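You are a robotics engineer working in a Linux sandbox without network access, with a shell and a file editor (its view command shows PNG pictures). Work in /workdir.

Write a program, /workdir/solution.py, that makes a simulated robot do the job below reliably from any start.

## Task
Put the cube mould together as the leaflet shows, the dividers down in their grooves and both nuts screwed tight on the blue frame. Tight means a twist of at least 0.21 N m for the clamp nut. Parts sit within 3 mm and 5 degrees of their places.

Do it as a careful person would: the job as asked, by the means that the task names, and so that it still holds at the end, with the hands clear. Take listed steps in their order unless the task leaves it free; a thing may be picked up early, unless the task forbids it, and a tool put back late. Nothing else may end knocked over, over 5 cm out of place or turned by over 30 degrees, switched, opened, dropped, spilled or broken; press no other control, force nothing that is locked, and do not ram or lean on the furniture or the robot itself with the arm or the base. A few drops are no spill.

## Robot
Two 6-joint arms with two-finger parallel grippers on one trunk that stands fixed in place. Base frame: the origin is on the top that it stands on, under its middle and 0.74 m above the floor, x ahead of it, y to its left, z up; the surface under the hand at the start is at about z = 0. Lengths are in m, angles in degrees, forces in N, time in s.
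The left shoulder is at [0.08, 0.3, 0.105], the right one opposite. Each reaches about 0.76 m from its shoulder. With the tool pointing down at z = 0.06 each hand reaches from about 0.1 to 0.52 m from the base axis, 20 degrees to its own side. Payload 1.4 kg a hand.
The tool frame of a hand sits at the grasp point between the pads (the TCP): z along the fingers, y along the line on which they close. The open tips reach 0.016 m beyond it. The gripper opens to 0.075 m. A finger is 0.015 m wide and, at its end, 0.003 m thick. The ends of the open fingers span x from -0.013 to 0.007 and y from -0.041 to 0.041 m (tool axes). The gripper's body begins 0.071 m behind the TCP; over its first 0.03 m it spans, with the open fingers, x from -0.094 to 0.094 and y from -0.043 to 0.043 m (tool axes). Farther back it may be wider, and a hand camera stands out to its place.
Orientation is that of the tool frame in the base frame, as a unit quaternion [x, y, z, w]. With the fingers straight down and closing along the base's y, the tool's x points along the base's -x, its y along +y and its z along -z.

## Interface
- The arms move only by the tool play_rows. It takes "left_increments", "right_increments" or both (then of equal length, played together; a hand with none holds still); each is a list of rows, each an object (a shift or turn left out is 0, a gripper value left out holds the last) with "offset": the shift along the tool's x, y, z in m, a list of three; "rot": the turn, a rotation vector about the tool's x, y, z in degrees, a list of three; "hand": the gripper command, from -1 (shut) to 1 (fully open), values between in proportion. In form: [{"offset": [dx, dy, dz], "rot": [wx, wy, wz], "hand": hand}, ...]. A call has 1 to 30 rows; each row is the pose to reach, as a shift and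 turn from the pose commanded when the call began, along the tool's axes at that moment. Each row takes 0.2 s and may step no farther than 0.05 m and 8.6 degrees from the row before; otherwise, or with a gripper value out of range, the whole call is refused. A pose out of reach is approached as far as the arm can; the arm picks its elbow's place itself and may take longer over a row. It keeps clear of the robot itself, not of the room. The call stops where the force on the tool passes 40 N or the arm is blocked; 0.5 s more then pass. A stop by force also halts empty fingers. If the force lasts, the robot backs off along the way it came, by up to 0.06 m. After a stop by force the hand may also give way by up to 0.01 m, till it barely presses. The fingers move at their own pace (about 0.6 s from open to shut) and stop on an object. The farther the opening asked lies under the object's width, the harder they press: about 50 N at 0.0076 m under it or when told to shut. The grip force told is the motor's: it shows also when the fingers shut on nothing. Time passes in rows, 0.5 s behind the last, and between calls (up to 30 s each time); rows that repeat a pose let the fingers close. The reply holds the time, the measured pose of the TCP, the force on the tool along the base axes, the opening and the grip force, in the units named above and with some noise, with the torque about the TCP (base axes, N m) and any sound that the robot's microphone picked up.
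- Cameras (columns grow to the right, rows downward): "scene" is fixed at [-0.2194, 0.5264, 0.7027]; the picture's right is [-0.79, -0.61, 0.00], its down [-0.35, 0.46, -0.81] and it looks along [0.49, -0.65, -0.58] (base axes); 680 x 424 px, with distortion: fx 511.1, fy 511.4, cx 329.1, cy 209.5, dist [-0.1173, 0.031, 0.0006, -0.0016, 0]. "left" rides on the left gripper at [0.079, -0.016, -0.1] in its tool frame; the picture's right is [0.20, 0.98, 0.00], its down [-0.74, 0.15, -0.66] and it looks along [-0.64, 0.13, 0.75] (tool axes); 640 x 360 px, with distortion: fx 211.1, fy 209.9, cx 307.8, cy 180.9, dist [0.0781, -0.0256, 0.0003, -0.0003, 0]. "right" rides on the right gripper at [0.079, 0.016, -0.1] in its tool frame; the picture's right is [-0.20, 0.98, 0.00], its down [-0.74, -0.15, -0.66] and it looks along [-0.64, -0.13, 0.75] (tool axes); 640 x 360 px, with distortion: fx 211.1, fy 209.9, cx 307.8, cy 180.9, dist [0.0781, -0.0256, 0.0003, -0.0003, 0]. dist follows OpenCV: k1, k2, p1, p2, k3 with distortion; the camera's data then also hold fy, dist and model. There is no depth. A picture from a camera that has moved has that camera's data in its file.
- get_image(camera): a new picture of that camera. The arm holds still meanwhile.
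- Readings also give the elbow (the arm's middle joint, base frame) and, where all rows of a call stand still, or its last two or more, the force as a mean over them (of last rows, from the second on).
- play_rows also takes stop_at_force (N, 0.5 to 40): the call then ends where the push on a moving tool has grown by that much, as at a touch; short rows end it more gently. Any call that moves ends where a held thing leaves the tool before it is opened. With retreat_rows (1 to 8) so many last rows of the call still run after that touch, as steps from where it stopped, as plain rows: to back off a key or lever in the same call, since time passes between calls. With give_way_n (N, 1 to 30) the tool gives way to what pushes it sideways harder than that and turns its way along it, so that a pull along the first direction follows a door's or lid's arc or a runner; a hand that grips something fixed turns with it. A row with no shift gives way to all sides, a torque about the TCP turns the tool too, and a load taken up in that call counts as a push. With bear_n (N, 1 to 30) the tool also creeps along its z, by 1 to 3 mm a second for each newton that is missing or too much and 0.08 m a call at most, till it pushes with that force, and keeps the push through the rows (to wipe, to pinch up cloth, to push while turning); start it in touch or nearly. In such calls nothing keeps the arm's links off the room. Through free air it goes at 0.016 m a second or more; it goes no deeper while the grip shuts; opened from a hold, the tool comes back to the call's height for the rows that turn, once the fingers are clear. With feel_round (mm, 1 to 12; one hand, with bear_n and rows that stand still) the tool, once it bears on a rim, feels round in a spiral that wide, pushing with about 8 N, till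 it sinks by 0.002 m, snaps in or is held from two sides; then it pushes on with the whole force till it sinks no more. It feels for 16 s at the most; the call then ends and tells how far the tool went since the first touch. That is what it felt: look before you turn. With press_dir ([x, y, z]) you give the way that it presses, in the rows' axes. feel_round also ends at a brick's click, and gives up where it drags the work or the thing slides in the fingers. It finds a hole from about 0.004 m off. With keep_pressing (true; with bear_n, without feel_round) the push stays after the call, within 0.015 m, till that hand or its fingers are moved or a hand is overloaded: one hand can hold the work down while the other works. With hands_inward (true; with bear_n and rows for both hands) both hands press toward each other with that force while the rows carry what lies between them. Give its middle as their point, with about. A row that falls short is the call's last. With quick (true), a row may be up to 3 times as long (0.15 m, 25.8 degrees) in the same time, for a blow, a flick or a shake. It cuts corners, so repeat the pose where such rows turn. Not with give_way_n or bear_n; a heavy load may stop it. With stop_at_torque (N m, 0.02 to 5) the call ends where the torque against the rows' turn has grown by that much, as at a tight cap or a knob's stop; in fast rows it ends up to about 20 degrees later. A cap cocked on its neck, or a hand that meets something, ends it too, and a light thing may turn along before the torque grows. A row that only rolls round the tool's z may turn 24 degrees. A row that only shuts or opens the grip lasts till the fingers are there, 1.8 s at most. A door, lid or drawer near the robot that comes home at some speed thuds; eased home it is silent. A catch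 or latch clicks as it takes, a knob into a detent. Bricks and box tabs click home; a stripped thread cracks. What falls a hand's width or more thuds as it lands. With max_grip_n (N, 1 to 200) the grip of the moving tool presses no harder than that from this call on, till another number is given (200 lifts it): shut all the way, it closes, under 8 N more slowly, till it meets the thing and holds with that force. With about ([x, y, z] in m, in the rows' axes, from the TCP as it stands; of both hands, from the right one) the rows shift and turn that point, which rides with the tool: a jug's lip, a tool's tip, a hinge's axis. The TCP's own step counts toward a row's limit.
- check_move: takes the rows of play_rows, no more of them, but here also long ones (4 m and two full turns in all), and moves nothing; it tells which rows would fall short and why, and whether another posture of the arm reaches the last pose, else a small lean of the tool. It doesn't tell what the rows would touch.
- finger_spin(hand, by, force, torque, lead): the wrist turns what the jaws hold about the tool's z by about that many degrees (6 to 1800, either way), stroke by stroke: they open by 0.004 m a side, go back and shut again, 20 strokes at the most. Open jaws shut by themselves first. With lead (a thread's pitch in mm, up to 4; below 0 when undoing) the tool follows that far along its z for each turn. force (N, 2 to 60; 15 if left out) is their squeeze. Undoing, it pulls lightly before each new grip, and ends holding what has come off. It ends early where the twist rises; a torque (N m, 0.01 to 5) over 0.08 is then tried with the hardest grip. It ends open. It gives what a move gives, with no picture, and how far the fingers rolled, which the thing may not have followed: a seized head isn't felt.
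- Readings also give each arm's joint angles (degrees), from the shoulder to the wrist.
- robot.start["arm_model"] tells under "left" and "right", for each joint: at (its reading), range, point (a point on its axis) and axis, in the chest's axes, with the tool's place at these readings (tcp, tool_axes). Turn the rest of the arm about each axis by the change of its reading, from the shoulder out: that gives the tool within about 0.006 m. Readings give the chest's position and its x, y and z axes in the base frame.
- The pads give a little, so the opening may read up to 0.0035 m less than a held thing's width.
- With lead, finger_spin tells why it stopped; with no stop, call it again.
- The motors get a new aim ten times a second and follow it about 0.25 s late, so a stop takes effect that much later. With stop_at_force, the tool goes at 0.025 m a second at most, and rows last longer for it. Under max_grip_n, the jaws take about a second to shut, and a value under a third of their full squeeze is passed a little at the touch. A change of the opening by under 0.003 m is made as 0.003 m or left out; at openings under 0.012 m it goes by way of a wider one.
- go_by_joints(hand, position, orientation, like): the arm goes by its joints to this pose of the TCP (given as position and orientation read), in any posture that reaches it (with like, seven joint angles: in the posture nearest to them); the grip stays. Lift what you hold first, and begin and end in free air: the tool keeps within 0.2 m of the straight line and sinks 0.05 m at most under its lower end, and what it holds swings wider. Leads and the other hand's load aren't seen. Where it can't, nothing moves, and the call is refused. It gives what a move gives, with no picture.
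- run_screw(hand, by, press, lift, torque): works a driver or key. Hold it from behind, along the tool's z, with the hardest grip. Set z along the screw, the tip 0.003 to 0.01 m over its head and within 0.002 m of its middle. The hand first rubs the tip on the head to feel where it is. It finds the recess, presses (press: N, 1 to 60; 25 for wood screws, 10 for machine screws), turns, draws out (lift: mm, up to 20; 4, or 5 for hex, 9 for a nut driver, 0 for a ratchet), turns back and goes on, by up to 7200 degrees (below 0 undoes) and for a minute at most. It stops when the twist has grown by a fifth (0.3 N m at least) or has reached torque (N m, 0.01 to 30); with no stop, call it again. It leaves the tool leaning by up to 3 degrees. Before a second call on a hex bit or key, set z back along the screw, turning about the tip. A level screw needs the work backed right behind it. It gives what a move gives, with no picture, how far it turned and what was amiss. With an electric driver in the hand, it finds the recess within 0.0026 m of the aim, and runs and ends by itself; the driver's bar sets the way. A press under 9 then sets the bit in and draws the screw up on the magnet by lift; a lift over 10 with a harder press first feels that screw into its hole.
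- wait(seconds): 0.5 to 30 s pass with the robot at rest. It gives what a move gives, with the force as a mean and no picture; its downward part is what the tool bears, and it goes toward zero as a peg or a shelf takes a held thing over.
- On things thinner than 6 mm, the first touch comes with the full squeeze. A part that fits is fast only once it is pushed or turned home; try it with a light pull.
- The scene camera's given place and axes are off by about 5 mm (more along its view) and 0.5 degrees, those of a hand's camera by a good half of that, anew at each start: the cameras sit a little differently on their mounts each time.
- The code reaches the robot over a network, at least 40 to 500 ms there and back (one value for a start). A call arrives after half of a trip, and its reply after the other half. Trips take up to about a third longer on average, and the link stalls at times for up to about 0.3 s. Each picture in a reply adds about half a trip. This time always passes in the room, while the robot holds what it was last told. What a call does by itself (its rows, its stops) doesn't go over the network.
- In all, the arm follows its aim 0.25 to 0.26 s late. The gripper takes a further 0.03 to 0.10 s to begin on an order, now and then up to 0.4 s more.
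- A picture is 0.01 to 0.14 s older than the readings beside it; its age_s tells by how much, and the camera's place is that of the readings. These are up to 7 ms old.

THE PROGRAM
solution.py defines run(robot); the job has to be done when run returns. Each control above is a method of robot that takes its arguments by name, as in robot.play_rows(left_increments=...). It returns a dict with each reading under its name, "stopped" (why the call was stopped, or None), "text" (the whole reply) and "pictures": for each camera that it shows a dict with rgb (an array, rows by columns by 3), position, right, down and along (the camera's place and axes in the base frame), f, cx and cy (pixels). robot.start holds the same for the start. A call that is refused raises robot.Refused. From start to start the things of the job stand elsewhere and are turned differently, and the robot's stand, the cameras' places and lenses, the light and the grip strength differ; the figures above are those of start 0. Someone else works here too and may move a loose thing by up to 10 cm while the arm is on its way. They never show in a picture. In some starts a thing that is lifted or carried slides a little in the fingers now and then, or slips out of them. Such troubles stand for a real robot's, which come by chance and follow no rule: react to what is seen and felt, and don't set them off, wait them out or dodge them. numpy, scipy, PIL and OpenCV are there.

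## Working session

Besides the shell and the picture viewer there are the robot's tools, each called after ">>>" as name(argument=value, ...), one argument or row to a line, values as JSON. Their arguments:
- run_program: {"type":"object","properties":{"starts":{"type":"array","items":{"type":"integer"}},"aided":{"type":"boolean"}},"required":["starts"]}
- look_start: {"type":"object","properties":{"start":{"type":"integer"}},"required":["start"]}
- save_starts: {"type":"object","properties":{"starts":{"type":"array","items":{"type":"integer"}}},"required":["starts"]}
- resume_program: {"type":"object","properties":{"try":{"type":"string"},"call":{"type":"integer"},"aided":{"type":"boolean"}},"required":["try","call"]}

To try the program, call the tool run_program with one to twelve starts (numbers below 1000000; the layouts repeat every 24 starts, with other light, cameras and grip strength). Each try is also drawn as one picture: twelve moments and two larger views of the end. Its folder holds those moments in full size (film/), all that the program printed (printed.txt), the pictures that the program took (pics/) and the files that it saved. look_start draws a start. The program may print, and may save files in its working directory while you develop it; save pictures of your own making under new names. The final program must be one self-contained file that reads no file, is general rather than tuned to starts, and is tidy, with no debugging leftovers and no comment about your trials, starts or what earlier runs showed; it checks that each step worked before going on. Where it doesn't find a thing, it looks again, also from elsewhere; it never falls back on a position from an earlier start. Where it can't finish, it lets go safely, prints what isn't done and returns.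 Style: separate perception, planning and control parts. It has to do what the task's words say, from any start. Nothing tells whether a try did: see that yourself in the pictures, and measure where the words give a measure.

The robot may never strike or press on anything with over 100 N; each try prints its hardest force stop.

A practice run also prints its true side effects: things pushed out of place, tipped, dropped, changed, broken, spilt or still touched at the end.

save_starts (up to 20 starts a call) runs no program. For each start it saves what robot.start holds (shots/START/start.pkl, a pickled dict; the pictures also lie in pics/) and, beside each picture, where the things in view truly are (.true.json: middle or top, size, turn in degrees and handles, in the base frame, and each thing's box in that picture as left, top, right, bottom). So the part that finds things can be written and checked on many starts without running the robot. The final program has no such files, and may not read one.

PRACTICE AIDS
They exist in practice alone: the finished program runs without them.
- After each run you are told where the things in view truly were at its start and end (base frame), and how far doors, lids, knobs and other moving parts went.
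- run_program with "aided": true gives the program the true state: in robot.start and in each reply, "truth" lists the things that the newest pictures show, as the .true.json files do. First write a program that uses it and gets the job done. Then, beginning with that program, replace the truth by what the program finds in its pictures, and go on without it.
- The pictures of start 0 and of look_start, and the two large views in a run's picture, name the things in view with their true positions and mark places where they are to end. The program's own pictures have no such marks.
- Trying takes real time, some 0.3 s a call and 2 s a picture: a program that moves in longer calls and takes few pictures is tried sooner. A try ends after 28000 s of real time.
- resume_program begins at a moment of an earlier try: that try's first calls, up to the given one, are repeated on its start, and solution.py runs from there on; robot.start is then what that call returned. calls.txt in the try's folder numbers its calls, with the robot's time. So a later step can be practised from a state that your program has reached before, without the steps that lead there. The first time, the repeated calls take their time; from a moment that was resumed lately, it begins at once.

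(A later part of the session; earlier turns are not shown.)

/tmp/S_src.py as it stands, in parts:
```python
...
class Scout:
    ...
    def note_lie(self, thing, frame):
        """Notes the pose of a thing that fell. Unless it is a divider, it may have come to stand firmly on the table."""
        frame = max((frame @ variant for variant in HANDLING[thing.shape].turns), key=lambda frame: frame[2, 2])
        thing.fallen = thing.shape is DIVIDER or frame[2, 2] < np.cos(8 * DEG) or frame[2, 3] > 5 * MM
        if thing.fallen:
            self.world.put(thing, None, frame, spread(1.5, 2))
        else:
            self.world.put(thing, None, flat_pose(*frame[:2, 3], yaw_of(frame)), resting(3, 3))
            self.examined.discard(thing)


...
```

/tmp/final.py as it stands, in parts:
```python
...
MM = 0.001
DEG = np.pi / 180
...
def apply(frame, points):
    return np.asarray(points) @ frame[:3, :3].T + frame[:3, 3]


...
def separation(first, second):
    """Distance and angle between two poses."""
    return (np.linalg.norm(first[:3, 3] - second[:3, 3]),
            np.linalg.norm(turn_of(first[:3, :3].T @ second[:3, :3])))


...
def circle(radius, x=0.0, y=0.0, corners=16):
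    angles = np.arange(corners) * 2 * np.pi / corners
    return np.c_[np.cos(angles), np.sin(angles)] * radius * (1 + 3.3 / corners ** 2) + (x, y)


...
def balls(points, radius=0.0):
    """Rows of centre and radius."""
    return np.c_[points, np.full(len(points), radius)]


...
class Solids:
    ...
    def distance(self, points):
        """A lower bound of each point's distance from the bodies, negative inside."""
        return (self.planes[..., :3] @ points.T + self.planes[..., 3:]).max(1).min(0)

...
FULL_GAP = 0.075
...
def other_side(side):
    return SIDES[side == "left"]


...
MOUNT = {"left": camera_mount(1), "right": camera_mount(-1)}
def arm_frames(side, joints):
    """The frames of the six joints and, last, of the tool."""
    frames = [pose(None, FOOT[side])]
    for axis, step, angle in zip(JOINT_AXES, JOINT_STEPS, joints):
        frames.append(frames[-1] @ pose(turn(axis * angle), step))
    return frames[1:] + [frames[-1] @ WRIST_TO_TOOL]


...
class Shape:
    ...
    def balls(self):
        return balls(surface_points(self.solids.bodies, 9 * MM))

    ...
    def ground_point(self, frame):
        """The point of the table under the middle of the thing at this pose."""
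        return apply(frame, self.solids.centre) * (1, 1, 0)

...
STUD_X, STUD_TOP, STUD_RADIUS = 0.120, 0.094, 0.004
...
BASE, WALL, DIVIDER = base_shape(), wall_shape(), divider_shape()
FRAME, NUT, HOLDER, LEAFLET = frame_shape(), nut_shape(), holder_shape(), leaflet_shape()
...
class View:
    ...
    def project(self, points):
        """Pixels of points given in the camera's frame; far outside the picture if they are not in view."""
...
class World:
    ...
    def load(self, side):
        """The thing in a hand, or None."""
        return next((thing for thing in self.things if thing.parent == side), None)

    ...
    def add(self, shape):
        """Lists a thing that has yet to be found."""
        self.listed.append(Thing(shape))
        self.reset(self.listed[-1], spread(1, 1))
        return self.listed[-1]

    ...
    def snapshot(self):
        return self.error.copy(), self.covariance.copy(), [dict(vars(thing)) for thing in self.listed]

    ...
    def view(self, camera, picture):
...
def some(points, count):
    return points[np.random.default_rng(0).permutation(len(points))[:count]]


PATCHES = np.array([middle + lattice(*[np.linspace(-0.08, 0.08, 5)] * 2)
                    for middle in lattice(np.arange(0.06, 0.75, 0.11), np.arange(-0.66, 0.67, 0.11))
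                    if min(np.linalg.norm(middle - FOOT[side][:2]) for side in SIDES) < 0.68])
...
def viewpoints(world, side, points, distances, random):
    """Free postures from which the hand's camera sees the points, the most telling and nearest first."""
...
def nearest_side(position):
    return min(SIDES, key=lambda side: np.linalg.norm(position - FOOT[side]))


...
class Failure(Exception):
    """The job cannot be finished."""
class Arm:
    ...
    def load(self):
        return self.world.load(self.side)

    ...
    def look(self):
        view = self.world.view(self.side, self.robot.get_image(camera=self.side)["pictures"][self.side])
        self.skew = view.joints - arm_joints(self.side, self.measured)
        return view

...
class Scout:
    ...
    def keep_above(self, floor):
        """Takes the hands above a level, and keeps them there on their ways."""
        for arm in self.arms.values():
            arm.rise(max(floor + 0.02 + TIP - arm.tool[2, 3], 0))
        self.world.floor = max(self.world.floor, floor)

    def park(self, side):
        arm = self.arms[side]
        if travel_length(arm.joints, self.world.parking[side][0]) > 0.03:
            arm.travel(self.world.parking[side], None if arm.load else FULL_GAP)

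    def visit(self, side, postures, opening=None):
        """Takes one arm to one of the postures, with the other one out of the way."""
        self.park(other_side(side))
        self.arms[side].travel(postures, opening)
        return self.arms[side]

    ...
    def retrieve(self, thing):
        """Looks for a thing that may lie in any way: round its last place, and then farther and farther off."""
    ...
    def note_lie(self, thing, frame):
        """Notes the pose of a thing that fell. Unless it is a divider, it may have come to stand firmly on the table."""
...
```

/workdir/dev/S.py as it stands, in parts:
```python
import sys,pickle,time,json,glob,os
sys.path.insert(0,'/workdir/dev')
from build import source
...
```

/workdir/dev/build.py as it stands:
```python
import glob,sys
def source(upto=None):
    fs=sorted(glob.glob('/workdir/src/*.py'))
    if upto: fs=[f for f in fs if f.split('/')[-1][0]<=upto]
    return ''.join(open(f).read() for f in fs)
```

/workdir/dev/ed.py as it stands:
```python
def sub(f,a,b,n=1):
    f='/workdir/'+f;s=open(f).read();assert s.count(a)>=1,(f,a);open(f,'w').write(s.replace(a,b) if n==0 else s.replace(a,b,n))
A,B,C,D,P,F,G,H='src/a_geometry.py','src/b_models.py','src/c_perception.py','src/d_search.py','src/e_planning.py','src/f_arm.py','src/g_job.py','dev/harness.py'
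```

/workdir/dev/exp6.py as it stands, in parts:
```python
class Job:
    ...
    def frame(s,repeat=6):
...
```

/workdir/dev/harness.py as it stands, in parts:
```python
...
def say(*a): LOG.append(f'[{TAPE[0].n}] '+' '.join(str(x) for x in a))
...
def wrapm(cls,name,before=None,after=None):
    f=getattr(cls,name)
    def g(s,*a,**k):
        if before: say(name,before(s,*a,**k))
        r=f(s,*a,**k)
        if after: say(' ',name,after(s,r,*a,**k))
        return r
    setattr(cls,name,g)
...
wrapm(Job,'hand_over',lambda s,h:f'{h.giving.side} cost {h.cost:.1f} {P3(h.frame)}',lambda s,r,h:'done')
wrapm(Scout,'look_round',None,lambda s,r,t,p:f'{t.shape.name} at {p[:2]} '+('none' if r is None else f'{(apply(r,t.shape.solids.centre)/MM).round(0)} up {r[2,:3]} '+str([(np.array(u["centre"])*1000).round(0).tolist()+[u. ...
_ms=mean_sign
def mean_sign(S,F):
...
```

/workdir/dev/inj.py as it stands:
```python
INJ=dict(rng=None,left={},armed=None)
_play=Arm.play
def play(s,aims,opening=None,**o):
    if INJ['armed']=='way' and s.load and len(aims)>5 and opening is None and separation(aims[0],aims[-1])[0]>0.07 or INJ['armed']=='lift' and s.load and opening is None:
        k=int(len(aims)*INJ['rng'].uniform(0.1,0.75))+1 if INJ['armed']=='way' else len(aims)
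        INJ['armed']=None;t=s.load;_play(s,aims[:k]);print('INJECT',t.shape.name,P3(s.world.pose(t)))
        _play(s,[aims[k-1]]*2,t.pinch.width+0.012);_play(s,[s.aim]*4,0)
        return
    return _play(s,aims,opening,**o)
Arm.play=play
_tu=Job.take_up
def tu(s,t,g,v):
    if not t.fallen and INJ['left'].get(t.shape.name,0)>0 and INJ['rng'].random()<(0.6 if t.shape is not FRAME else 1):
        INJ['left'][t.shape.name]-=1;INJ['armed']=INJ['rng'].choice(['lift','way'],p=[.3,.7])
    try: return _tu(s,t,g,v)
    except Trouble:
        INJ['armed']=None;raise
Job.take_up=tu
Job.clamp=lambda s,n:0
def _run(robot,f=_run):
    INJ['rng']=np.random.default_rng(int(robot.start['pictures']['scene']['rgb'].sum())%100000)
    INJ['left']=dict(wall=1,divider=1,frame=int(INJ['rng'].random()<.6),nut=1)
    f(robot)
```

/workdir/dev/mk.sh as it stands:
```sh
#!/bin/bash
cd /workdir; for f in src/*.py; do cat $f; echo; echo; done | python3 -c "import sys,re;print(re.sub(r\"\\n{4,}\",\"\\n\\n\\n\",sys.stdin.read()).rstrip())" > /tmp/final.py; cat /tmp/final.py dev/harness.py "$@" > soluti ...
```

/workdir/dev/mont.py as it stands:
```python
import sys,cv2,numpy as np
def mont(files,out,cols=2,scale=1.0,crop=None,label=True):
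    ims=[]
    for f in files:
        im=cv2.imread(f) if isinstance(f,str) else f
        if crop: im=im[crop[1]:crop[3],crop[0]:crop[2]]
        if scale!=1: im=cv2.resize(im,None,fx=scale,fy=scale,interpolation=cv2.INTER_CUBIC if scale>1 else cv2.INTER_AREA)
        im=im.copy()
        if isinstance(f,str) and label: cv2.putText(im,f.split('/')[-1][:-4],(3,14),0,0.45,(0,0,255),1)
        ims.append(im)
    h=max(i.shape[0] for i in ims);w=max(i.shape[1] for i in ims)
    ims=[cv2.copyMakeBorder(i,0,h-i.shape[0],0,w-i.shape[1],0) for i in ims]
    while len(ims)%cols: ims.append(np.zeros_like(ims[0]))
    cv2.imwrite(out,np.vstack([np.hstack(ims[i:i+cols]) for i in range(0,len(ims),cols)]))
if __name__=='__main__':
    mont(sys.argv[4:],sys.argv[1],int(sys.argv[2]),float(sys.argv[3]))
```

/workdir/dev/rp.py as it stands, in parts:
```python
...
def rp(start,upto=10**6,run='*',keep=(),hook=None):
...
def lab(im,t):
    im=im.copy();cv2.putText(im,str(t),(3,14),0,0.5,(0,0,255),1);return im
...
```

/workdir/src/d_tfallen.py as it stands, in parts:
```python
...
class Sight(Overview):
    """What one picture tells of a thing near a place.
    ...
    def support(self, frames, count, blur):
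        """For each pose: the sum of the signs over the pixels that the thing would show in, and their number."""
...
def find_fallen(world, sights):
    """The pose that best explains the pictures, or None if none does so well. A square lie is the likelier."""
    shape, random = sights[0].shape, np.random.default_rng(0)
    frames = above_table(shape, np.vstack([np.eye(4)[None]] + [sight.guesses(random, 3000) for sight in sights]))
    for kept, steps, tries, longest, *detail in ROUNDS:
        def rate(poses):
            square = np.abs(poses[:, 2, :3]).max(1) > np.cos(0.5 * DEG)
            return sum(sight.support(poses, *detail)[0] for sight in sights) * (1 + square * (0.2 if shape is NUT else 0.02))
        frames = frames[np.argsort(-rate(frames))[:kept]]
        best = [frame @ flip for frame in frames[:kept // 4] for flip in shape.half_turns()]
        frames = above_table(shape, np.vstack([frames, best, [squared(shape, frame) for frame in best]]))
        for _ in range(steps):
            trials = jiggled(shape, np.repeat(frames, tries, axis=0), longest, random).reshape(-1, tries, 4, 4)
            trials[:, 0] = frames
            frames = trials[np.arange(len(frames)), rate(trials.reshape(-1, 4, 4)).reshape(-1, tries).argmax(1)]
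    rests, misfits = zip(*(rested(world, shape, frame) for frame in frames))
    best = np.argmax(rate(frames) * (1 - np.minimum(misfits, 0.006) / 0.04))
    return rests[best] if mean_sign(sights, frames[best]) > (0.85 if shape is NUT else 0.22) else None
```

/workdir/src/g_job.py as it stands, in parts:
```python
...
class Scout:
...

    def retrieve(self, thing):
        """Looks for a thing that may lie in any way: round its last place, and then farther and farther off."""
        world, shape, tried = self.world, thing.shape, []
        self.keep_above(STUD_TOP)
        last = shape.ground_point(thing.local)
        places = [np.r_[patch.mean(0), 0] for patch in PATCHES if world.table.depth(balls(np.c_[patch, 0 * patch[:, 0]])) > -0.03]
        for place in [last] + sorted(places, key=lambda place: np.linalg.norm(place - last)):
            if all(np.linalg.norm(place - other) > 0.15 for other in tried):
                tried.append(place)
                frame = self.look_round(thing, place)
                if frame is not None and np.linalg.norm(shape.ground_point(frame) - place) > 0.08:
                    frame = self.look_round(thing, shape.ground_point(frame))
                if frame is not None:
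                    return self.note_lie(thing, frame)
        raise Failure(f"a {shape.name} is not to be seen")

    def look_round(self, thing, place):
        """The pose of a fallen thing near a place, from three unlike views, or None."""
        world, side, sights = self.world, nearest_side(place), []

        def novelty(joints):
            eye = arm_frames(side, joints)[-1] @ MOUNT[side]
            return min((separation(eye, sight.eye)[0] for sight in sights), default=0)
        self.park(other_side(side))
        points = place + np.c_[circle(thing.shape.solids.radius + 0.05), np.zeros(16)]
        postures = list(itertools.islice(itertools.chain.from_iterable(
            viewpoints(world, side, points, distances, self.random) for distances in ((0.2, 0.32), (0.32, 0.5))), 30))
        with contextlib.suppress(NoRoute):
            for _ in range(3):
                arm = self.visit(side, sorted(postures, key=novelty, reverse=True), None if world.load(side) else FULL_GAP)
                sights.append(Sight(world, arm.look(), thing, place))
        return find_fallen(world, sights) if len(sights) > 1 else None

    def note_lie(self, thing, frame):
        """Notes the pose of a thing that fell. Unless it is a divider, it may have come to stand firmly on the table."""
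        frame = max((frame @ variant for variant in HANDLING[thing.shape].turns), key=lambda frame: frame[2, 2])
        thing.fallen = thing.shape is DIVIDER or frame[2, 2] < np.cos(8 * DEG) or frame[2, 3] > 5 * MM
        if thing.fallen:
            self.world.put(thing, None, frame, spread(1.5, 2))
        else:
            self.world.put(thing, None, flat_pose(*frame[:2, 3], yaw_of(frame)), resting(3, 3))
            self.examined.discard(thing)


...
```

```bash
cd /workdir; python3 - <<'EOF'
import sys;sys.path.insert(0,'/workdir/dev')
from ed import *
sub(G,'''        thing.fallen = thing.shape is DIVIDER or frame[2, 2] < np.cos(8 * DEG) or frame[2, 3] > 5 * MM
''','''        thing.fallen = bool(thing.shape is DIVIDER or frame[2, 2] < np.cos(8 * DEG) or frame[2, 3] > 5 * MM)
''')
EOF
cat dev/rp.py dev/S.py; for s in 93 98 120 121 122 123; do grep -E "look_round|sign" runs/024_start$s/log.txt; done
```

```text
"""replays a try with the program it ran; keeps the last fit of each picture"""
import sys,pickle,glob,os,io,contextlib
import numpy as np,cv2
sys.path.insert(0,'/workdir/dev')
from mont import mont
class Stop(BaseException): pass
class Rp:
    class Refused(Exception): pass
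    def __init__(s,L,upto): s.L,s.n,s.upto,s.start=L,0,upto,L[0][2]
    def __getattr__(s,name):
        def call(**kw):
            if s.n>=s.upto or s.n+1>=len(s.L): raise Stop()
            s.n+=1;e=s.L[s.n]
            if e[0]!=name: print('DIVERGED',s.n);raise Stop()
            if isinstance(e[2],tuple): raise s.Refused(e[2][1])
            return e[2]
        return call
def folder(start,run='*'): return sorted(glob.glob(f'/workdir/runs/{run}_start{start}'))[-1]
def rp(start,upto=10**6,run='*',keep=(),hook=None):
    d=folder(start,run);L=pickle.load(open(d+'/tape.pkl','rb'));os.chdir('/tmp')
    ns={};exec(compile(open(d+'/solution.py').read(),d+'/solution.py','exec'),ns)
    R=Rp(L,upto);fits={};jobs=[];ns['Tape'].dump=lambda s:0;ns['_print']=lambda *a:0
    ob=ns['World'].observe
    def obs(s,v,things,*a,**k):
        M=ob(s,v,things,*a,**k)
        if R.n in keep: fits.setdefault(R.n,[]).append((v,M))
        return M
    ns['World'].observe=obs
    ini=ns['Job'].__init__
    def init(s,r): jobs.append(s);ini(s,r)
    ns['Job'].__init__=init
    if hook: hook(ns,R)
    try: ns['run'](R)
    except Stop: pass
    return ns,jobs[0],fits,L
def draw(view,matches,k=2,crop=None):
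    im=(np.clip(view.colours*(190,158,108)/255,0,1)**0.8*255).astype(np.uint8)[:,:,::-1]
    im=cv2.resize(im,None,fx=k,fy=k,interpolation=cv2.INTER_CUBIC);allp=[]
    for m in matches:
        if not len(m.edges): continue
        px=m.found-m.normals*np.where(np.isfinite(m.misses),m.misses,0)[:,None]
        for p,ok in zip(px,m.agreeing):
            if np.abs(p).max()<2000: cv2.circle(im,(int(((p[0]+.5)*k-.5)*16),int(((p[1]+.5)*k-.5)*16)),12,(0,255,0) if ok else (0,0,255),-1,cv2.LINE_AA,4)
        allp.append(px)
    if crop is not None:
        if len(crop)==2:
            c=np.median(allp[0],0) if allp else view.size/2
            x0=int(np.clip(c[0]-crop[0]/2,0,view.size[0]-crop[0]));y0=int(np.clip(c[1]-crop[1]/2,0,view.size[1]-crop[1]));crop=(x0,y0,x0+crop[0],y0+crop[1])
        im=im[int(crop[1]*k):int(crop[3]*k),int(crop[0]*k):int(crop[2]*k)]
    return np.ascontiguousarray(im)
def lab(im,t):
    im=im.copy();cv2.putText(im,str(t),(3,14),0,0.5,(0,0,255),1);return im
def tim(L,n): return np.ascontiguousarray(list(L[n][2]['pictures'].values())[0]['rgb'][:,:,::-1])
def tp(start,run='*'): return pickle.load(open(folder(start,run)+'/tape.pkl','rb'))
import sys,pickle,time,json,glob,os
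sys.path.insert(0,'/workdir/dev')
from build import source
open('/tmp/S_src.py','w').write(source())
exec(compile(source(),'/tmp/S_src.py','exec'))
from mont import mont
np.set_printoptions(precision=4,suppress=True,linewidth=170)
def pics(run,tag=None,side=None):
    return [e for e in pickle.load(open(f'/workdir/runs/{run}/log.pkl','rb')) if e[0]=='pic' and (tag is None or e[2]==tag) and (side is None or e[1]==side)]
def lab(im,t):
    im=im.copy();cv2.putText(im,str(t),(3,14),0,0.5,(0,0,255),1);return im
def draw(view,matches,k=2,crop=None,w=None):
    im=(np.clip(view.colours*(190,158,108)/255,0,1)**0.8*255).astype(np.uint8)[:,:,::-1]
    im=cv2.resize(im,None,fx=k,fy=k,interpolation=cv2.INTER_CUBIC);allp=[]
    for m in matches:
        if not len(m.edges): continue
        px=m.found-m.normals*np.where(np.isfinite(m.misses),m.misses,0)[:,None]
        for p,ok in zip(px,m.agreeing):
            if np.abs(p).max()<2000: cv2.circle(im,(int(((p[0]+.5)*k-.5)*16),int(((p[1]+.5)*k-.5)*16)),10,(0,255,0) if ok else (0,0,255),-1,cv2.LINE_AA,4)
        allp.append(px)
    if crop is not None:
        if len(crop)==2:
            c=np.median(allp[0],0) if allp else view.size/2
            x0=int(np.clip(c[0]-crop[0]/2,0,view.size[0]-crop[0]));y0=int(np.clip(c[1]-crop[1]/2,0,view.size[1]-crop[1]));crop=(x0,y0,x0+crop[0],y0+crop[1])
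        im=im[int(crop[1]*k):int(crop[3]*k),int(crop[0]*k):int(crop[2]*k)]
    return im
KINDS={'mould base':'BASE','grooved wall':'WALL','mould divider':'DIVIDER','filling frame':'FRAME','clamp nut':'NUT','divider holder':'HOLDER','leaflet':'LEAFLET'}
def truth_things(w,truth,sig=(1,0.5)):
    out={}
    for t in truth:
        sh=globals().get(KINDS[t['name']])
        if sh is None: continue
        th=w.put(w.add(sh),None,flat_pose(t['centre'][0],t['centre'][1],t['yaw']*DEG,t['foot_top_z'][0]),resting(*sig))
        out.setdefault(sh.name,[]).append(th)
    return out
def truth_all(i):
    out=[]
    for f in sorted(glob.glob(f'/workdir/shots/{i}/pics/*.true.json')):
        for t in json.load(open(f))['things']:
            if not any(u['name']==t['name'] and np.allclose(u['centre'],t['centre'],atol=2e-3) for u in out): out.append(t)
    return out
def layout(i):
    d=pickle.load(open(f'/workdir/shots/{i}/start.pkl','rb'));T=truth_all(i)
    w=World()
    for side in SIDES:
        w.joints[side]=arm_joints(side,pose(DOWN,FOOT[side]+(.338,0,.11)));w.gaps[side]=0.075
    map_room(w,pickle.load(open('/workdir/dev/tables.pkl','rb'))[i%24])
    for side in SIDES: w.joints[side]=w.parking[side][0]
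    th=truth_things(w,[t for t in T if t['name']!='mould divider'])
    th['divider']=[w.put(w.add(DIVIDER),th['holder'][0],flat_pose(x,0,0,SLOT_FLOOR),resting(.5,.5)) for x in SLOTS]
    return w,th,d
def tape(run):
    return pickle.load(open(glob.glob(f'/workdir/runs/{int(run):03d}_*/tape.pkl')[0],'rb'))
def tim(L,n): return np.ascontiguousarray(list(L[n][2]['pictures'].values())[0]['rgb'][:,:,::-1])
def tape2(start,run='*'):
    return pickle.load(open(sorted(glob.glob(f'/workdir/runs/{run}_start{start}/tape.pkl'))[-1],'rb'))
def truth_of(L):
    T=[]
    for e in L:
        if isinstance(e[2],dict):
            for t in e[2].get('truth') or []:
                if not any(u['name']==t['name'] and np.allclose(u['centre'],t['centre'],atol=2e-3) for u in T): T.append(t)
    return T
class Fake: pass
def replay(s,run='*'):
    """yields (world, things, view) for each picture of a calibration tape, with true things"""
    L=tape2(s,run);R=Fake();R.start=L[0][2];w=World();arms={d:Arm(R,w,d) for d in SIDES}
    T=truth_of(L)
    if not any(t['name']=='leaflet' for t in T): T+=[t for t in truth_all(s%24) if t['name']=='leaflet']
    th=truth_things(w,[t for t in T if t['name']!='mould divider'])
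    th['divider']=[w.put(w.add(DIVIDER),th['holder'][0],flat_pose(x,0,0,SLOT_FLOOR),resting(.5,.5)) for x in SLOTS]
    v=w.view('scene',R.start['pictures']['scene']);yield w,th,v,0
    k={d:0 for d in SIDES}
    for n,(name,kw,rep) in enumerate(L):
        if name=='play_rows':
            for a in arms.values(): a.note(rep)
        elif name=='get_image':
            c=kw['camera'];v=w.view(c,rep['pictures'][c])
            if c in SIDES:
                arms[c].skew=v.joints-arm_joints(c,arms[c].measured)
                v.m=w.observe(v,th['base'],35 if k[c]<2 else 12);w.observe_fingers(v);k[c]+=1
            yield w,th,v,n
def fits(run,starts):
    for s in starts:
        yield from pickle.load(open(f'/tmp/fits_{run}_{s}.pkl','rb'))
def rebuild(d):
    w=World();w.listed=[Thing(globals()[t[0].upper()]) for t in d['things']]
    un=lambda k: w.listed[k] if isinstance(k,int) else w.fingers if k=='fingers' else k
    for t,(_,p,l,pv,lost) in zip(w.listed,d['things']): t.parent,t.local,t.pivot,t.lost=un(p),l,pv,lost
    w.slots={un(k):v for k,v in d['slots'].items()};w.error=d['error'].copy();w.covariance=d['cov'].copy();w.joints=dict(d['joints']);w.gaps=dict(d['gaps']);w.wood=dict(d['wood'])
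    v=View(d['camera'],d['pic'],w.wood[d['camera']],w.gaps.get(d['camera']))
    return w,v,[w.listed[i] for i in d['others']],w.listed[1]
def true_pose(d,w,t):
    """the true pose of a thing in the estimate's frame (by way of the base), or None"""
    T=d['truth'] or [];b=next((u for u in T if u['name']=='mould base'),None)
    if b is None: return None
    B=w.pose(w.listed[1]);Bt=flat_pose(*b['centre'][:2],b['yaw']*DEG)
    if np.cos(yaw_of(B)-yaw_of(Bt))<0: Bt=spun(Bt,np.pi)
    c=apply(w.pose(t),t.shape.solids.centre)
    C=[(apply(B@inverse(Bt),u['centre']),u) for u in T if KINDS[u['name']].lower()==t.shape.name]
    return min(C,key=lambda e:np.linalg.norm(e[0]-c)) if C else None
[133]   sign 3 0.41
[133]   look_round wall at [ 0.35 -0.13] [ 348. -134.   35.] up [-0.08 -0.01  1.  ] [[353.0, -130.0, 35.0, 5]]
[72]   sign 3 0.5
[72]   look_round wall at [0.45 0.35] [450. 341.  35.] up [-0.08 -0.1   0.99] [[445.0, 336.0, 34.0, 6]]
[60]   sign 3 0.52
[60]   look_round wall at [0.23 0.07] [205.  65.  25.] up [ 0. -0. -1.] [[229.0, 64.0, 25.0, 0]]
[61]   sign 3 0.7
[61]   look_round wall at [ 0.23 -0.12] [247. -91.  24.] up [-0.15  0.99 -0.06] [[260.0, -91.0, 24.0, 95]]
[67]   sign 3 0.82
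[67]   look_round wall at [0.46 0.36] [475. 340.  18.] up [ 0.05 -1.    0.08] [[470.0, 337.0, 17.0, 83]]
[89]   sign 3 0.44
[89]   look_round wall at [ 0.23 -0.28] [ 232. -291.   38.] up [-0.01 -0.    1.  ] [[239.0, -285.0, 37.0, 0]]
```

```bash
cd /workdir; cat > dev/lr.py <<'EOF'
"""shows the look_round results of a try: python3 dev/lr.py START [index...]"""
import sys;sys.path.insert(0,'/workdir/dev')
from rp import *
def rounds(st,run='*',upto=10**6):
    out=[]
    def hook(ns,R):
        f=ns['find_fallen']
        def g(w,S):
            F=f(w,S);out.append((R.n,S,F,w.snapshot()));return F
        ns['find_fallen']=g
    ns,job,_,L=rp(st,upto,run=run,hook=hook);return ns,job,out,L
def wire(ns,s,F,size=300,h=None):
    sh=s.shape;h=h or {'divider':60,'nut':30}.get(sh.name,130);k=size/(2*h)
    im=(np.clip(s.view.colours*(190,158,108)/255,0,1)*255).astype(np.uint8)[:,:,::-1];im=cv2.resize(im,None,fx=k,fy=k,interpolation=cv2.INTER_CUBIC)
    if F is None: return cv2.resize(im,(size,size))
    rel=ns['inverse'](s.eye)@F
    for b in sh.solids.bodies:
        p=s.view.project(ns['apply'](rel,b))
        if np.abs(p).max()<3000: cv2.polylines(im,[cv2.convexHull((((p+.5)*k-.5)*16).astype(np.int32))],True,(0,255,0),1,cv2.LINE_AA,4)
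    p=s.view.project(ns['apply'](rel,[sh.solids.centre]))[0].clip(0,640)*k
    return cv2.getRectSubPix(im,(size,size),tuple(p.astype(float)))
if __name__=='__main__':
    ims=[]
    for a in sys.argv[1:]:
        st,*ix=a.split(':');ns,job,out,L=rounds(int(st),os.environ.get('RUN','*'),max(map(int,ix)) + 1 if ix else 10**6)
        for n,S,F,_ in out:
            if not ix or str(n) in ix: ims+=[lab(wire(ns,s,F),f'{st}:{n}') for s in (S+S)[:3]]
    mont(ims,'/workdir/pics/m.png',3 if len(ims)<7 else 6)
EOF
export OMP_NUM_THREADS=1; python3 dev/lr.py 120 121
```

```text
(no output)
```

View /workdir/pics/m.png

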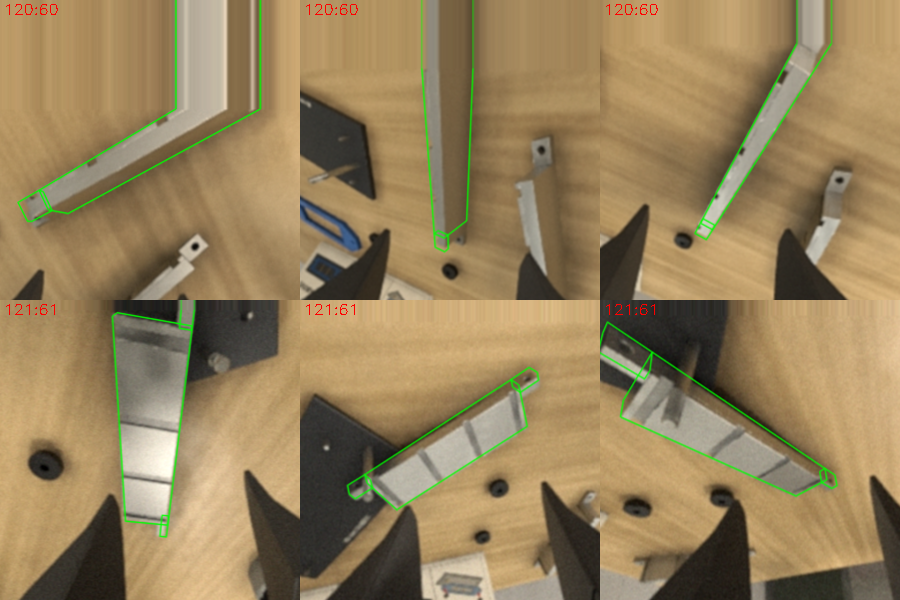

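```bash
cd /workdir; cat > /tmp/e2.py <<'EOF'
import sys;sys.path.insert(0,'/workdir/dev')
from ed import *
s=open('/workdir/'+G).read()
a=s.index('    def retrieve(self');b=s.index('    def note_lie(self')
s=s[:a]+'''    def retrieve(self, thing):
        """Looks for a thing that may lie in any way: round its last place, and then farther and farther off."""
        world, shape, tried = self.world, thing.shape, []
        self.keep_above(STUD_TOP)
        last = shape.ground_point(thing.local)
        places = np.c_[PATCHES.mean(1), np.zeros(len(PATCHES))]
        places = sorted(places[world.table.distance(places) < -0.05], key=lambda place: np.linalg.norm(place - last))
        for place in [last] + places:
            if any(np.linalg.norm(place - other) < 0.15 for other in tried):
                continue
            tried.append(place)
            sights = self.look_round(thing, place + np.c_[circle(shape.solids.radius + 0.05), np.zeros(16)], 3)
            frame = find_fallen(world, sights)
            if frame is not None:
                frame = find_fallen(world, sights + self.look_round(thing, apply(frame, some(shape.balls[:, :3], 40)), 2))
            if frame is not None:
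                return self.note_lie(thing, frame)
        raise Failure(f"a {shape.name} is not to be seen")

    def look_round(self, thing, points, count):
        """What some pictures of these points, from unlike places, tell of a fallen thing."""
        world, side, sights = self.world, nearest_side(points.mean(0)), []

        def novelty(joints):
            eye = arm_frames(side, joints)[-1] @ MOUNT[side]
            return min((separation(eye, sight.eye)[0] for sight in sights), default=0)
        self.park(other_side(side))
        postures = (joints for nearest in (0.16, 0.28)
                    for joints in viewpoints(world, side, points, np.add((nearest, nearest + 0.12), thing.shape.solids.radius), self.random))
        postures = list(itertools.islice(postures, 24))
        with contextlib.suppress(NoRoute):
            for _ in range(count):
                arm = self.visit(side, sorted(postures, key=novelty, reverse=True), None if world.load(side) else FULL_GAP)
                sights.append(Sight(world, arm.look(), thing, points.mean(0)))
        return sights

'''+s[b:]
open('/workdir/'+G,'w').write(s)
T='src/d_tfallen.py'
sub(T,'''    shape, random = sights[0].shape, np.random.default_rng(0)
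''','''    if len(sights) < 2:
        return None
    shape, random = sights[0].shape, np.random.default_rng(0)
''')
sub(T,'''            return sum(sight.support(poses, *detail)[0] for sight in sights) * (1 + square * (0.2 if shape is NUT else 0.02))
''','''            prior = 1 + square * (0.2 if shape is NUT else 0.02) - 0.08 * (shape is WALL) * (poses[:, 2, 2] < -0.7)
            return prior * sum(sight.support(poses, *detail)[0] for sight in sights)
''')
s=open('/workdir/'+H).read()
a=s.index("wrapm(Scout,'look_round'");b=s.index('_ms=mean_sign')
s=s[:a]+'''_ff=find_fallen
def find_fallen(w,S):
    r=_ff(w,S);c=None if r is None else apply(r,S[0].shape.solids.centre)
    say('find_fallen',len(S),'none' if r is None else f'{S[0].shape.name} {(c/MM).round(0)} up {r[2,:3]} '+str([(np.array(u["centre"])*1000).round(0).tolist()+[u.get("tilt")] for u in TAPE[0].truth or [] if np.linalg.norm(u["centre"]-c)<0.03 and S[0].shape.name in u["name"]]));return r
'''+s[b:]
open('/workdir/'+H,'w').write(s)
EOF
python3 /tmp/e2.py; dev/mk.sh dev/inj.py
```

```text
(no output)
```

>>> run_program(
  starts=[93,98,120,121,122,123],
  aided=true,
)

```text
start 93: the program ran to its end; ended at 1193 s after 598 calls; force stops 0; side effects: none; picture: runs/025_start93/film.png
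truly, at the start (base frame, m): mould base middle [0.288, -0.202, 0.047], turned -10.0 degrees; grooved wall middle [0.27, 0.242, 0.025], turned 80.0 degrees; grooved wall middle [0.117, 0.008, 0.025], turned -105.0 degrees; mould divider middle [0.235, -0.35, 0.035], turned -85.0 degrees; mould divider middle [0.238, -0.393, 0.035], turned -85.0 degrees; mould divider middle [0.242, -0.437, 0.035], turned -85.0 degrees; mould divider middle [0.245, -0.481, 0.035], turned -85.0 degrees; filling frame middle [0.447, -0.478, 0.006], turned 177.0 degrees; clamp nut middle [0.13, 0.238, 0.008], turned -20.0 degrees; clamp nut middle [0.4, 0.241, 0.008], turned 22.0 degrees; divider holder middle [0.24, -0.415, 0.011], turned -85.0 degrees
truly, at the end (base frame, m): mould base middle [0.288, -0.202, 0.047], turned -10.0 degrees; grooved wall middle [0.282, -0.235, 0.037], turned 170.0 degrees; grooved wall middle [0.294, -0.17, 0.037], turned -10.0 degrees; mould divider middle [0.371, -0.217, 0.037], turned -11.0 degrees; mould divider middle [0.261, -0.197, 0.037], turned -11.0 degrees; mould divider middle [0.316, -0.207, 0.037], turned -11.0 degrees; filling frame middle [0.288, -0.202, 0.068], turned 170.0 degrees; clamp nut middle [0.406, -0.223, 0.09], turned -72.0 degrees; divider holder middle [0.24, -0.415, 0.011], turned -85.0 degrees
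[122] INJECT wall (0.356,-0.132,0.121,-69)
[124] Trouble: the wall is no longer in the hand
[266] Trouble: the holder is not where it was
[367] Trouble: the right arm was stopped: stopped in row 6 (right hand): the held thing left the tool; the commanded pose is now the measured one
[381] Trouble: no way was found to bring a divider to its place
[393] Trouble: no way was found to bring a divider to its place
[448] Trouble: the right arm was stopped: stopped in row 4 (right hand): the held thing left the tool; the commanded pose is now the measured one
[468] Trouble: the fingers do not get round the frame
[506] INJECT nut (0.389,0.247,0.038,-0)
[508] Trouble: the nut is no longer in the hand
[598] Not done: a nut is not tight; a nut is not tight

start 98: the program ran to its end; ended at 1452 s after 654 calls; force stops 0; side effects: none; picture: runs/025_start98/film.png
truly, at the start (base frame, m): mould base middle [0.395, 0.221, 0.047], turned 22.0 degrees; grooved wall middle [0.707, 0.228, 0.025], turned 153.0 degrees; grooved wall middle [0.495, 0.543, 0.025], turned -175.0 degrees; mould divider middle [0.219, 0.097, 0.035], turned -132.0 degrees; mould divider middle [0.19, 0.064, 0.035], turned -132.0 degrees; mould divider middle [0.16, 0.031, 0.035], turned -132.0 degrees; mould divider middle [0.131, -0.001, 0.035], turned -132.0 degrees; filling frame middle [0.202, -0.123, 0.006], turned -135.0 degrees; clamp nut middle [0.33, 0.384, 0.008], turned 43.0 degrees; clamp nut middle [0.586, 0.324, 0.008], turned 46.0 degrees; leaflet middle [0.535, -0.027, 0.133], turned -138.0 degrees; divider holder middle [0.175, 0.048, 0.011], turned -132.0 degrees
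truly, at the end (base frame, m): mould base middle [0.395, 0.221, 0.047], turned 22.0 degrees; grooved wall middle [0.383, 0.252, 0.037], turned 22.0 degrees; grooved wall middle [0.408, 0.19, 0.037], turned -158.0 degrees; mould divider middle [0.317, 0.189, 0.037], turned 22.0 degrees; mould divider middle [0.421, 0.231, 0.037], turned -158.0 degrees; mould divider middle [0.474, 0.252, 0.037], turned -158.0 degrees; mould divider middle [0.369, 0.211, 0.037], turned -158.0 degrees; filling frame middle [0.395, 0.221, 0.068], turned 22.0 degrees; clamp nut middle [0.284, 0.177, 0.09], turned 42.0 degrees; clamp nut middle [0.507, 0.266, 0.09], turned 89.0 degrees
[52] INJECT wall (0.292,0.397,0.136,165)
[54] Trouble: the wall is no longer in the hand
[206] Trouble: the left arm was stopped: stopped in row 5 (left hand): the held thing left the tool; the commanded pose is now the measured one
[261] Trouble: the left arm was stopped: stopped in row 24 (left hand): the held thing left the tool; the commanded pose is now the measured one
[280] Trouble: the left arm fell short of its way
[386] INJECT divider (0.224,0.038,0.088,43)
[388] Trouble: the divider is no longer in the hand
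[564] Trouble: the frame is not where it was
[600] Trouble: the nut is not where it was
[654] Not done: a nut is not tight; a nut is not tight

start 120: the program ran to its end; ended at 1605 s after 601 calls; force stops 0; side effects: none; picture: runs/025_start120/film.png
truly, at the start (base frame, m): mould base middle [0.215, -0.244, 0.047], turned -106.0 degrees; grooved wall middle [0.313, 0.184, 0.025], turned 15.0 degrees; grooved wall middle [0.232, 0.069, 0.025], turned -7.0 degrees; mould divider middle [0.281, -0.502, 0.035], turned -126.0 degrees; mould divider middle [0.255, -0.537, 0.035], turned -126.0 degrees; mould divider middle [0.23, -0.573, 0.035], turned -126.0 degrees; mould divider middle [0.204, -0.608, 0.035], turned -126.0 degrees; filling frame middle [0.415, -0.386, 0.006], turned -100.0 degrees; clamp nut middle [0.405, 0.025, 0.008], turned -39.0 degrees; clamp nut middle [0.4, -0.168, 0.008], turned 137.0 degrees; leaflet middle [0.598, -0.259, 0.133], turned -91.0 degrees; divider holder middle [0.242, -0.555, 0.011], turned -126.0 degrees
truly, at the end (base frame, m): mould base middle [0.215, -0.244, 0.047], turned -106.0 degrees; grooved wall middle [0.183, -0.235, 0.037], turned 74.0 degrees; grooved wall middle [0.247, -0.253, 0.037], turned -106.0 degrees; mould divider middle [0.207, -0.271, 0.037], turned 73.0 degrees; mould divider middle [0.239, -0.164, 0.037], turned -106.0 degrees; mould divider middle [0.223, -0.217, 0.037], turned -107.0 degrees; filling frame middle [0.215, -0.245, 0.068], turned 74.0 degrees; clamp nut middle [0.365, -0.27, 0.015], turned -11.0 degrees; clamp nut middle [0.248, -0.129, 0.09], turned 110.0 degrees; divider holder middle [0.24, -0.553, 0.011], turned -126.0 degrees
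[47] INJECT wall (0.225,0.063,0.028,-7)
[49] Trouble: the wall is no longer in the hand
[218] Trouble: the right arm was stopped: stopped in row 3 (right hand): the held thing left the tool; the commanded pose is now the measured one
[243] Trouble: the right arm was stopped: stopped in row 18 (right hand): the held thing left the tool; the commanded pose is now the measured one
[269] Trouble: the right arm was stopped: stopped in row 7 (right hand): the held thing left the tool; the commanded pose is now the measured one
[440] INJECT nut (0.363,-0.257,0.135,107)
[442] Trouble: the nut is no longer in the hand
[455] Trouble: no way was found to bring a nut to its place
[467] Trouble: no way was found to bring a nut to its place
[479] Trouble: no way was found to bring a nut to its place
[491] Trouble: no way was found to bring a nut to its place
[503] Trouble: no way was found to bring a nut to its place
[515] Trouble: no way was found to bring a nut to its place
[527] Trouble: no way was found to bring a nut to its place
[539] Trouble: no way was found to bring a nut to its place
[552] Trouble: no way was found to bring a nut to its place
[564] Trouble: no way was found to bring a nut to its place
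[576] Trouble: no way was found to bring a nut to its place
[588] Trouble: no way was found to bring a nut to its place
[600] Trouble: no way was found to bring a nut to its place
[600] Giving up: no way was found to bring a nut to its place
[601] Not done: a nut is not in its place; a nut is not tight

start 121: the program ran to its end; ended at 1728 s after 731 calls; force stops 0; side effects: none; picture: runs/025_start121/film.png
truly, at the start (base frame, m): mould base middle [0.333, -0.265, 0.047], turned 133.0 degrees; grooved wall middle [0.503, 0.125, 0.025], turned -15.0 degrees; grooved wall middle [0.138, 0.014, 0.025], turned -99.0 degrees; mould divider middle [0.178, -0.46, 0.035], turned -67.0 degrees; mould divider middle [0.195, -0.5, 0.035], turned -67.0 degrees; mould divider middle [0.213, -0.541, 0.035], turned -67.0 degrees; mould divider middle [0.23, -0.581, 0.035], turned -67.0 degrees; filling frame middle [0.377, -0.597, 0.006], turned -72.0 degrees; clamp nut middle [0.451, -0.045, 0.008], turned -11.0 degrees; clamp nut middle [0.341, -0.022, 0.008], turned 24.0 degrees; leaflet middle [0.604, -0.25, 0.133], turned -90.0 degrees; divider holder middle [0.204, -0.52, 0.011], turned -67.0 degrees
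truly, at the end (base frame, m): mould base middle [0.333, -0.265, 0.047], turned 133.0 degrees; grooved wall middle [0.358, -0.242, 0.037], turned -47.0 degrees; grooved wall middle [0.309, -0.287, 0.037], turned 133.0 degrees; mould divider middle [0.276, -0.203, 0.037], turned -47.0 degrees; mould divider middle [0.352, -0.285, 0.037], turned -47.0 degrees; mould divider middle [0.315, -0.244, 0.037], turned -47.0 degrees; mould divider middle [0.391, -0.326, 0.037], turned -47.0 degrees; filling frame middle [0.334, -0.264, 0.068], turned -47.0 degrees; clamp nut middle [0.442, -0.264, 0.008], turned -83.0 degrees; clamp nut middle [0.252, -0.177, 0.09], turned 58.0 degrees; divider holder middle [0.204, -0.521, 0.011], turned -66.0 degrees
[51] INJECT wall (0.297,-0.170,0.105,-134)
[53] Trouble: the wall is no longer in the hand
[180] Trouble: the right arm was stopped: stopped in row 6 (right hand): the held thing left the tool; the commanded pose is now the measured one
[297] INJECT divider (0.207,-0.542,0.045,-66)
[299] Trouble: the divider is no longer in the hand
[477] INJECT frame (0.367,-0.599,0.030,108)
[479] Trouble: the frame is no longer in the hand
[562] INJECT nut (0.442,-0.260,0.110,149)
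[564] Trouble: the nut is no longer in the hand
[577] Trouble: no way was found to bring a nut to its place
[590] Trouble: no way was found to bring a nut to its place
[602] Trouble: no way was found to bring a nut to its place
[614] Trouble: no way was found to bring a nut to its place
[626] Trouble: no way was found to bring a nut to its place
[638] Trouble: no way was found to bring a nut to its place
[656] Trouble: no way was found to bring a nut to its place
[668] Trouble: no way was found to bring a nut to its place
[680] Trouble: no way was found to bring a nut to its place
[693] Trouble: no way was found to bring a nut to its place
[705] Trouble: no way was found to bring a nut to its place
[717] Trouble: no way was found to bring a nut to its place
[730] Trouble: no way was found to bring a nut to its place
[730] Giving up: no way was found to bring a nut to its place
[731] Not done: a nut is not in its place; a nut is not tight

start 122: the program ran to its end; ended at 412 s after 117 calls; force stops 0; side effects: cm wall1 is still touched; picture: runs/025_start122/film.png
truly, at the start (base frame, m): mould base middle [0.395, 0.221, 0.047], turned 22.0 degrees; grooved wall middle [0.707, 0.228, 0.025], turned 153.0 degrees; grooved wall middle [0.495, 0.543, 0.025], turned -175.0 degrees; mould divider middle [0.219, 0.097, 0.035], turned -132.0 degrees; mould divider middle [0.19, 0.064, 0.035], turned -132.0 degrees; mould divider middle [0.16, 0.031, 0.035], turned -132.0 degrees; mould divider middle [0.131, -0.001, 0.035], turned -132.0 degrees; filling frame middle [0.202, -0.123, 0.006], turned -135.0 degrees; clamp nut middle [0.33, 0.384, 0.008], turned 43.0 degrees; clamp nut middle [0.586, 0.324, 0.008], turned 46.0 degrees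; leaflet middle [0.535, -0.027, 0.133], turned -138.0 degrees; divider holder middle [0.175, 0.048, 0.011], turned -132.0 degrees
truly, at the end (base frame, m): mould base middle [0.395, 0.221, 0.047], turned 22.0 degrees; grooved wall middle [0.707, 0.228, 0.025], turned 153.0 degrees; grooved wall middle [0.121, -0.475, 0.18], turned -64.0 degrees; mould divider middle [0.219, 0.097, 0.035], turned -132.0 degrees; mould divider middle [0.19, 0.064, 0.035], turned -132.0 degrees; mould divider middle [0.16, 0.031, 0.035], turned -132.0 degrees; mould divider middle [0.131, -0.001, 0.035], turned -132.0 degrees; filling frame middle [0.202, -0.123, 0.006], turned -135.0 degrees; clamp nut middle [0.33, 0.384, 0.008], turned 43.0 degrees; clamp nut middle [0.586, 0.324, 0.008], turned 46.0 degrees
[53] INJECT wall (0.473,0.361,0.077,-130)
[55] Trouble: the wall is no longer in the hand
[74] Trouble: the fingers do not get round the wall
[114] Trouble: the right arm has no free route
[115] Trouble: the right arm has no free route
[115] Trouble: the right arm has no free route
[115] Trouble: the right arm has no free route
[115] Trouble: the right arm has no free route
[115] Trouble: the right arm has no free route
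[115] Trouble: the right arm has no free route
[115] Trouble: the right arm has no free route
[115] Trouble: the right arm has no free route
[115] Trouble: the right arm has no free route
[115] Trouble: the right arm has no free route
[115] Giving up: the right arm has no free route
[117] Not done: a wall is not in its place; a wall is not in its place; a divider is not in its place; a divider is not in its place; a divider is not in its place; a divider is not in its place; a frame is not in its place; a nut is not in its place; a nut is not in its place

start 123: the program ran to its end; ended at 1450 s after 610 calls; force stops 0; side effects: none; picture: runs/025_start123/film.png
truly, at the start (base frame, m): mould base middle [0.274, -0.324, 0.047], turned 8.0 degrees; grooved wall middle [0.444, 0.089, 0.025], turned -39.0 degrees; grooved wall middle [0.145, 0.009, 0.025], turned -70.0 degrees; mould divider middle [0.18, -0.465, 0.035], turned -66.0 degrees; mould divider middle [0.197, -0.505, 0.035], turned -66.0 degrees; mould divider middle [0.215, -0.546, 0.035], turned -66.0 degrees; mould divider middle [0.233, -0.586, 0.035], turned -66.0 degrees; filling frame middle [0.528, -0.602, 0.006], turned -39.0 degrees; clamp nut middle [0.38, -0.145, 0.008], turned -175.0 degrees; clamp nut middle [0.386, -0.196, 0.008], turned 111.0 degrees; leaflet middle [0.604, -0.253, 0.133], turned -88.0 degrees; divider holder middle [0.206, -0.525, 0.011], turned -66.0 degrees
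truly, at the end (base frame, m): mould base middle [0.274, -0.324, 0.047], turned 8.0 degrees; grooved wall middle [0.269, -0.291, 0.037], turned 8.0 degrees; grooved wall middle [0.279, -0.356, 0.037], turned -172.0 degrees; mould divider middle [0.247, -0.328, 0.037], turned 8.0 degrees; mould divider middle [0.302, -0.32, 0.037], turned -171.0 degrees; mould divider middle [0.357, -0.312, 0.037], turned 8.0 degrees; filling frame middle [0.273, -0.324, 0.068], turned 8.0 degrees; clamp nut middle [0.392, -0.307, 0.09], turned 31.0 degrees; clamp nut middle [0.155, -0.341, 0.09], turned 59.0 degrees; divider holder middle [0.206, -0.525, 0.011], turned -66.0 degrees
[78] INJECT wall (0.233,-0.287,0.101,-91)
[80] Trouble: the wall is no longer in the hand
[114] Trouble: the left arm cannot reach there
[195] Trouble: the left arm was stopped: stopped in row 2 (left hand): the held thing left the tool; the commanded pose is now the measured one
[335] INJECT divider (0.229,-0.458,0.070,-43)
[337] Trouble: the divider is no longer in the hand
[516] INJECT frame (0.429,-0.465,0.133,-18)
[518] Trouble: the frame is no longer in the hand
[610] Not done: a nut is not tight; a nut is not tight
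```

```bash
cd /workdir; for s in 93 98 120 121 122 123; do echo == $s; grep -E "find_fallen|PRINT|hold |take_up|close_on|hand_over" runs/025_start$s/log.txt | grep -v "take_up gap" | sed -E 's/ +/ /g;s/\[ /[/g;s/stopped in row/row/;s/the commanded pose.*//;s/Trouble: //' | grep -E -B3 "held thing" | cut -c1-150; done
```

```text
== 93
[359] hold divider right cost 0.3 -> base (-0.084,0.000,0.012,0) up [0. 0. 1.]
[359] take_up divider right lean 6 at [-0. -2.98 47.69] width 6 fallen False
[366] close_on True gap 0.0055 miss [0.4 0.4 0.7 -0.1 0.1 -0.1]
[367] PRINT the right arm was stopped: row 6 (right hand): the held thing left the tool; 
--
[438] hold frame right cost 0.3 -> base (0.000,0.000,0.062,0) up [0. 0. 1.]
[438] take_up frame right lean 0 at [-3. 33. 17.5] width 16 fallen False
[445] close_on True gap 0.0156 miss [-0.6 0.5 -0.5 -0.2 0.1 0.1]
[448] PRINT the right arm was stopped: row 4 (right hand): the held thing left the tool; 
== 98
[197] hold divider left cost 0.1 -> base (-0.084,0.000,0.012,0) up [0. 0. 1.]
[197] take_up divider left lean 6 at [-0. -2.98 47.69] width 6 fallen False
[205] close_on True gap 0.0054 miss [-1. -0. 0.5 -0.1 -0.1 0.1]
[206] PRINT the left arm was stopped: row 5 (left hand): the held thing left the tool; 
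--
[249] hold divider left cost 4.4 -> table (0.148,0.160,0.000,-102) up [0. 0. 1.]
[249] take_up divider left lean 42 at [-0. 23.51 27.23] width 6 fallen True
[258] close_on True gap 0.0054 miss [-1.6 0.3 1.1 -0. 0.3 -0.1]
[261] PRINT the left arm was stopped: row 24 (left hand): the held thing left the tool; 
== 120
[208] hold divider right cost 0.7 -> base (-0.028,0.000,0.012,0) up [0. 0. 1.]
[208] take_up divider right lean 1 at [-0. -3. 48.] width 6 fallen False
[215] close_on True gap 0.0055 miss [-0.9 0. 0.4 -0.1 -0.3 -0.1]
[218] PRINT the right arm was stopped: row 3 (right hand): the held thing left the tool; 
--
[231] hold divider right cost 6.1 -> table (0.012,-0.617,0.000,-175) up [0. 0. 1.]
[231] take_up divider right lean 48 at [-13.71 0. 22.99] width 57 fallen True
[240] close_on True gap 0.0557 miss [-5.3 -1.9 1.7 0.1 -1.5 -0.4]
[243] PRINT the right arm was stopped: row 18 (right hand): the held thing left the tool; 
--
[257] hold divider right cost 5.2 -> table (0.020,-0.610,0.000,-24) up [0. 0. 1.]
[257] take_up divider right lean 36 at [-14.27 0. 34.57] width 57 fallen True
[266] close_on True gap 0.0561 miss [2.9 -1.8 -2.1 0.8 0.8 -0.2]
[269] PRINT the right arm was stopped: row 7 (right hand): the held thing left the tool; 
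== 121
[168] hold wall right cost 0.0 -> base (0.000,-0.033,0.012,180) up [0. 0. 1.]
[168] take_up wall right lean 0 at [-3. 0. 37.] width 16 fallen False
[177] close_on True gap 0.0158 miss [-0.1 -0.2 -0. -0.1 0. 0.2]
[180] PRINT the right arm was stopped: row 6 (right hand): the held thing left the tool; 
== 122
== 123
[185] hold wall left cost 0.2 -> table (0.182,0.072,0.000,11) up [0. 0. 1.]
[185] take_up wall left lean 6 at [-2.98 0. 36.69] width 16 fallen False
[193] close_on True gap 0.0158 miss [-0.1 0.7 0.7 -0.2 -0.2 0. ]
[195] PRINT the left arm was stopped: row 2 (left hand): the held thing left the tool; 
```

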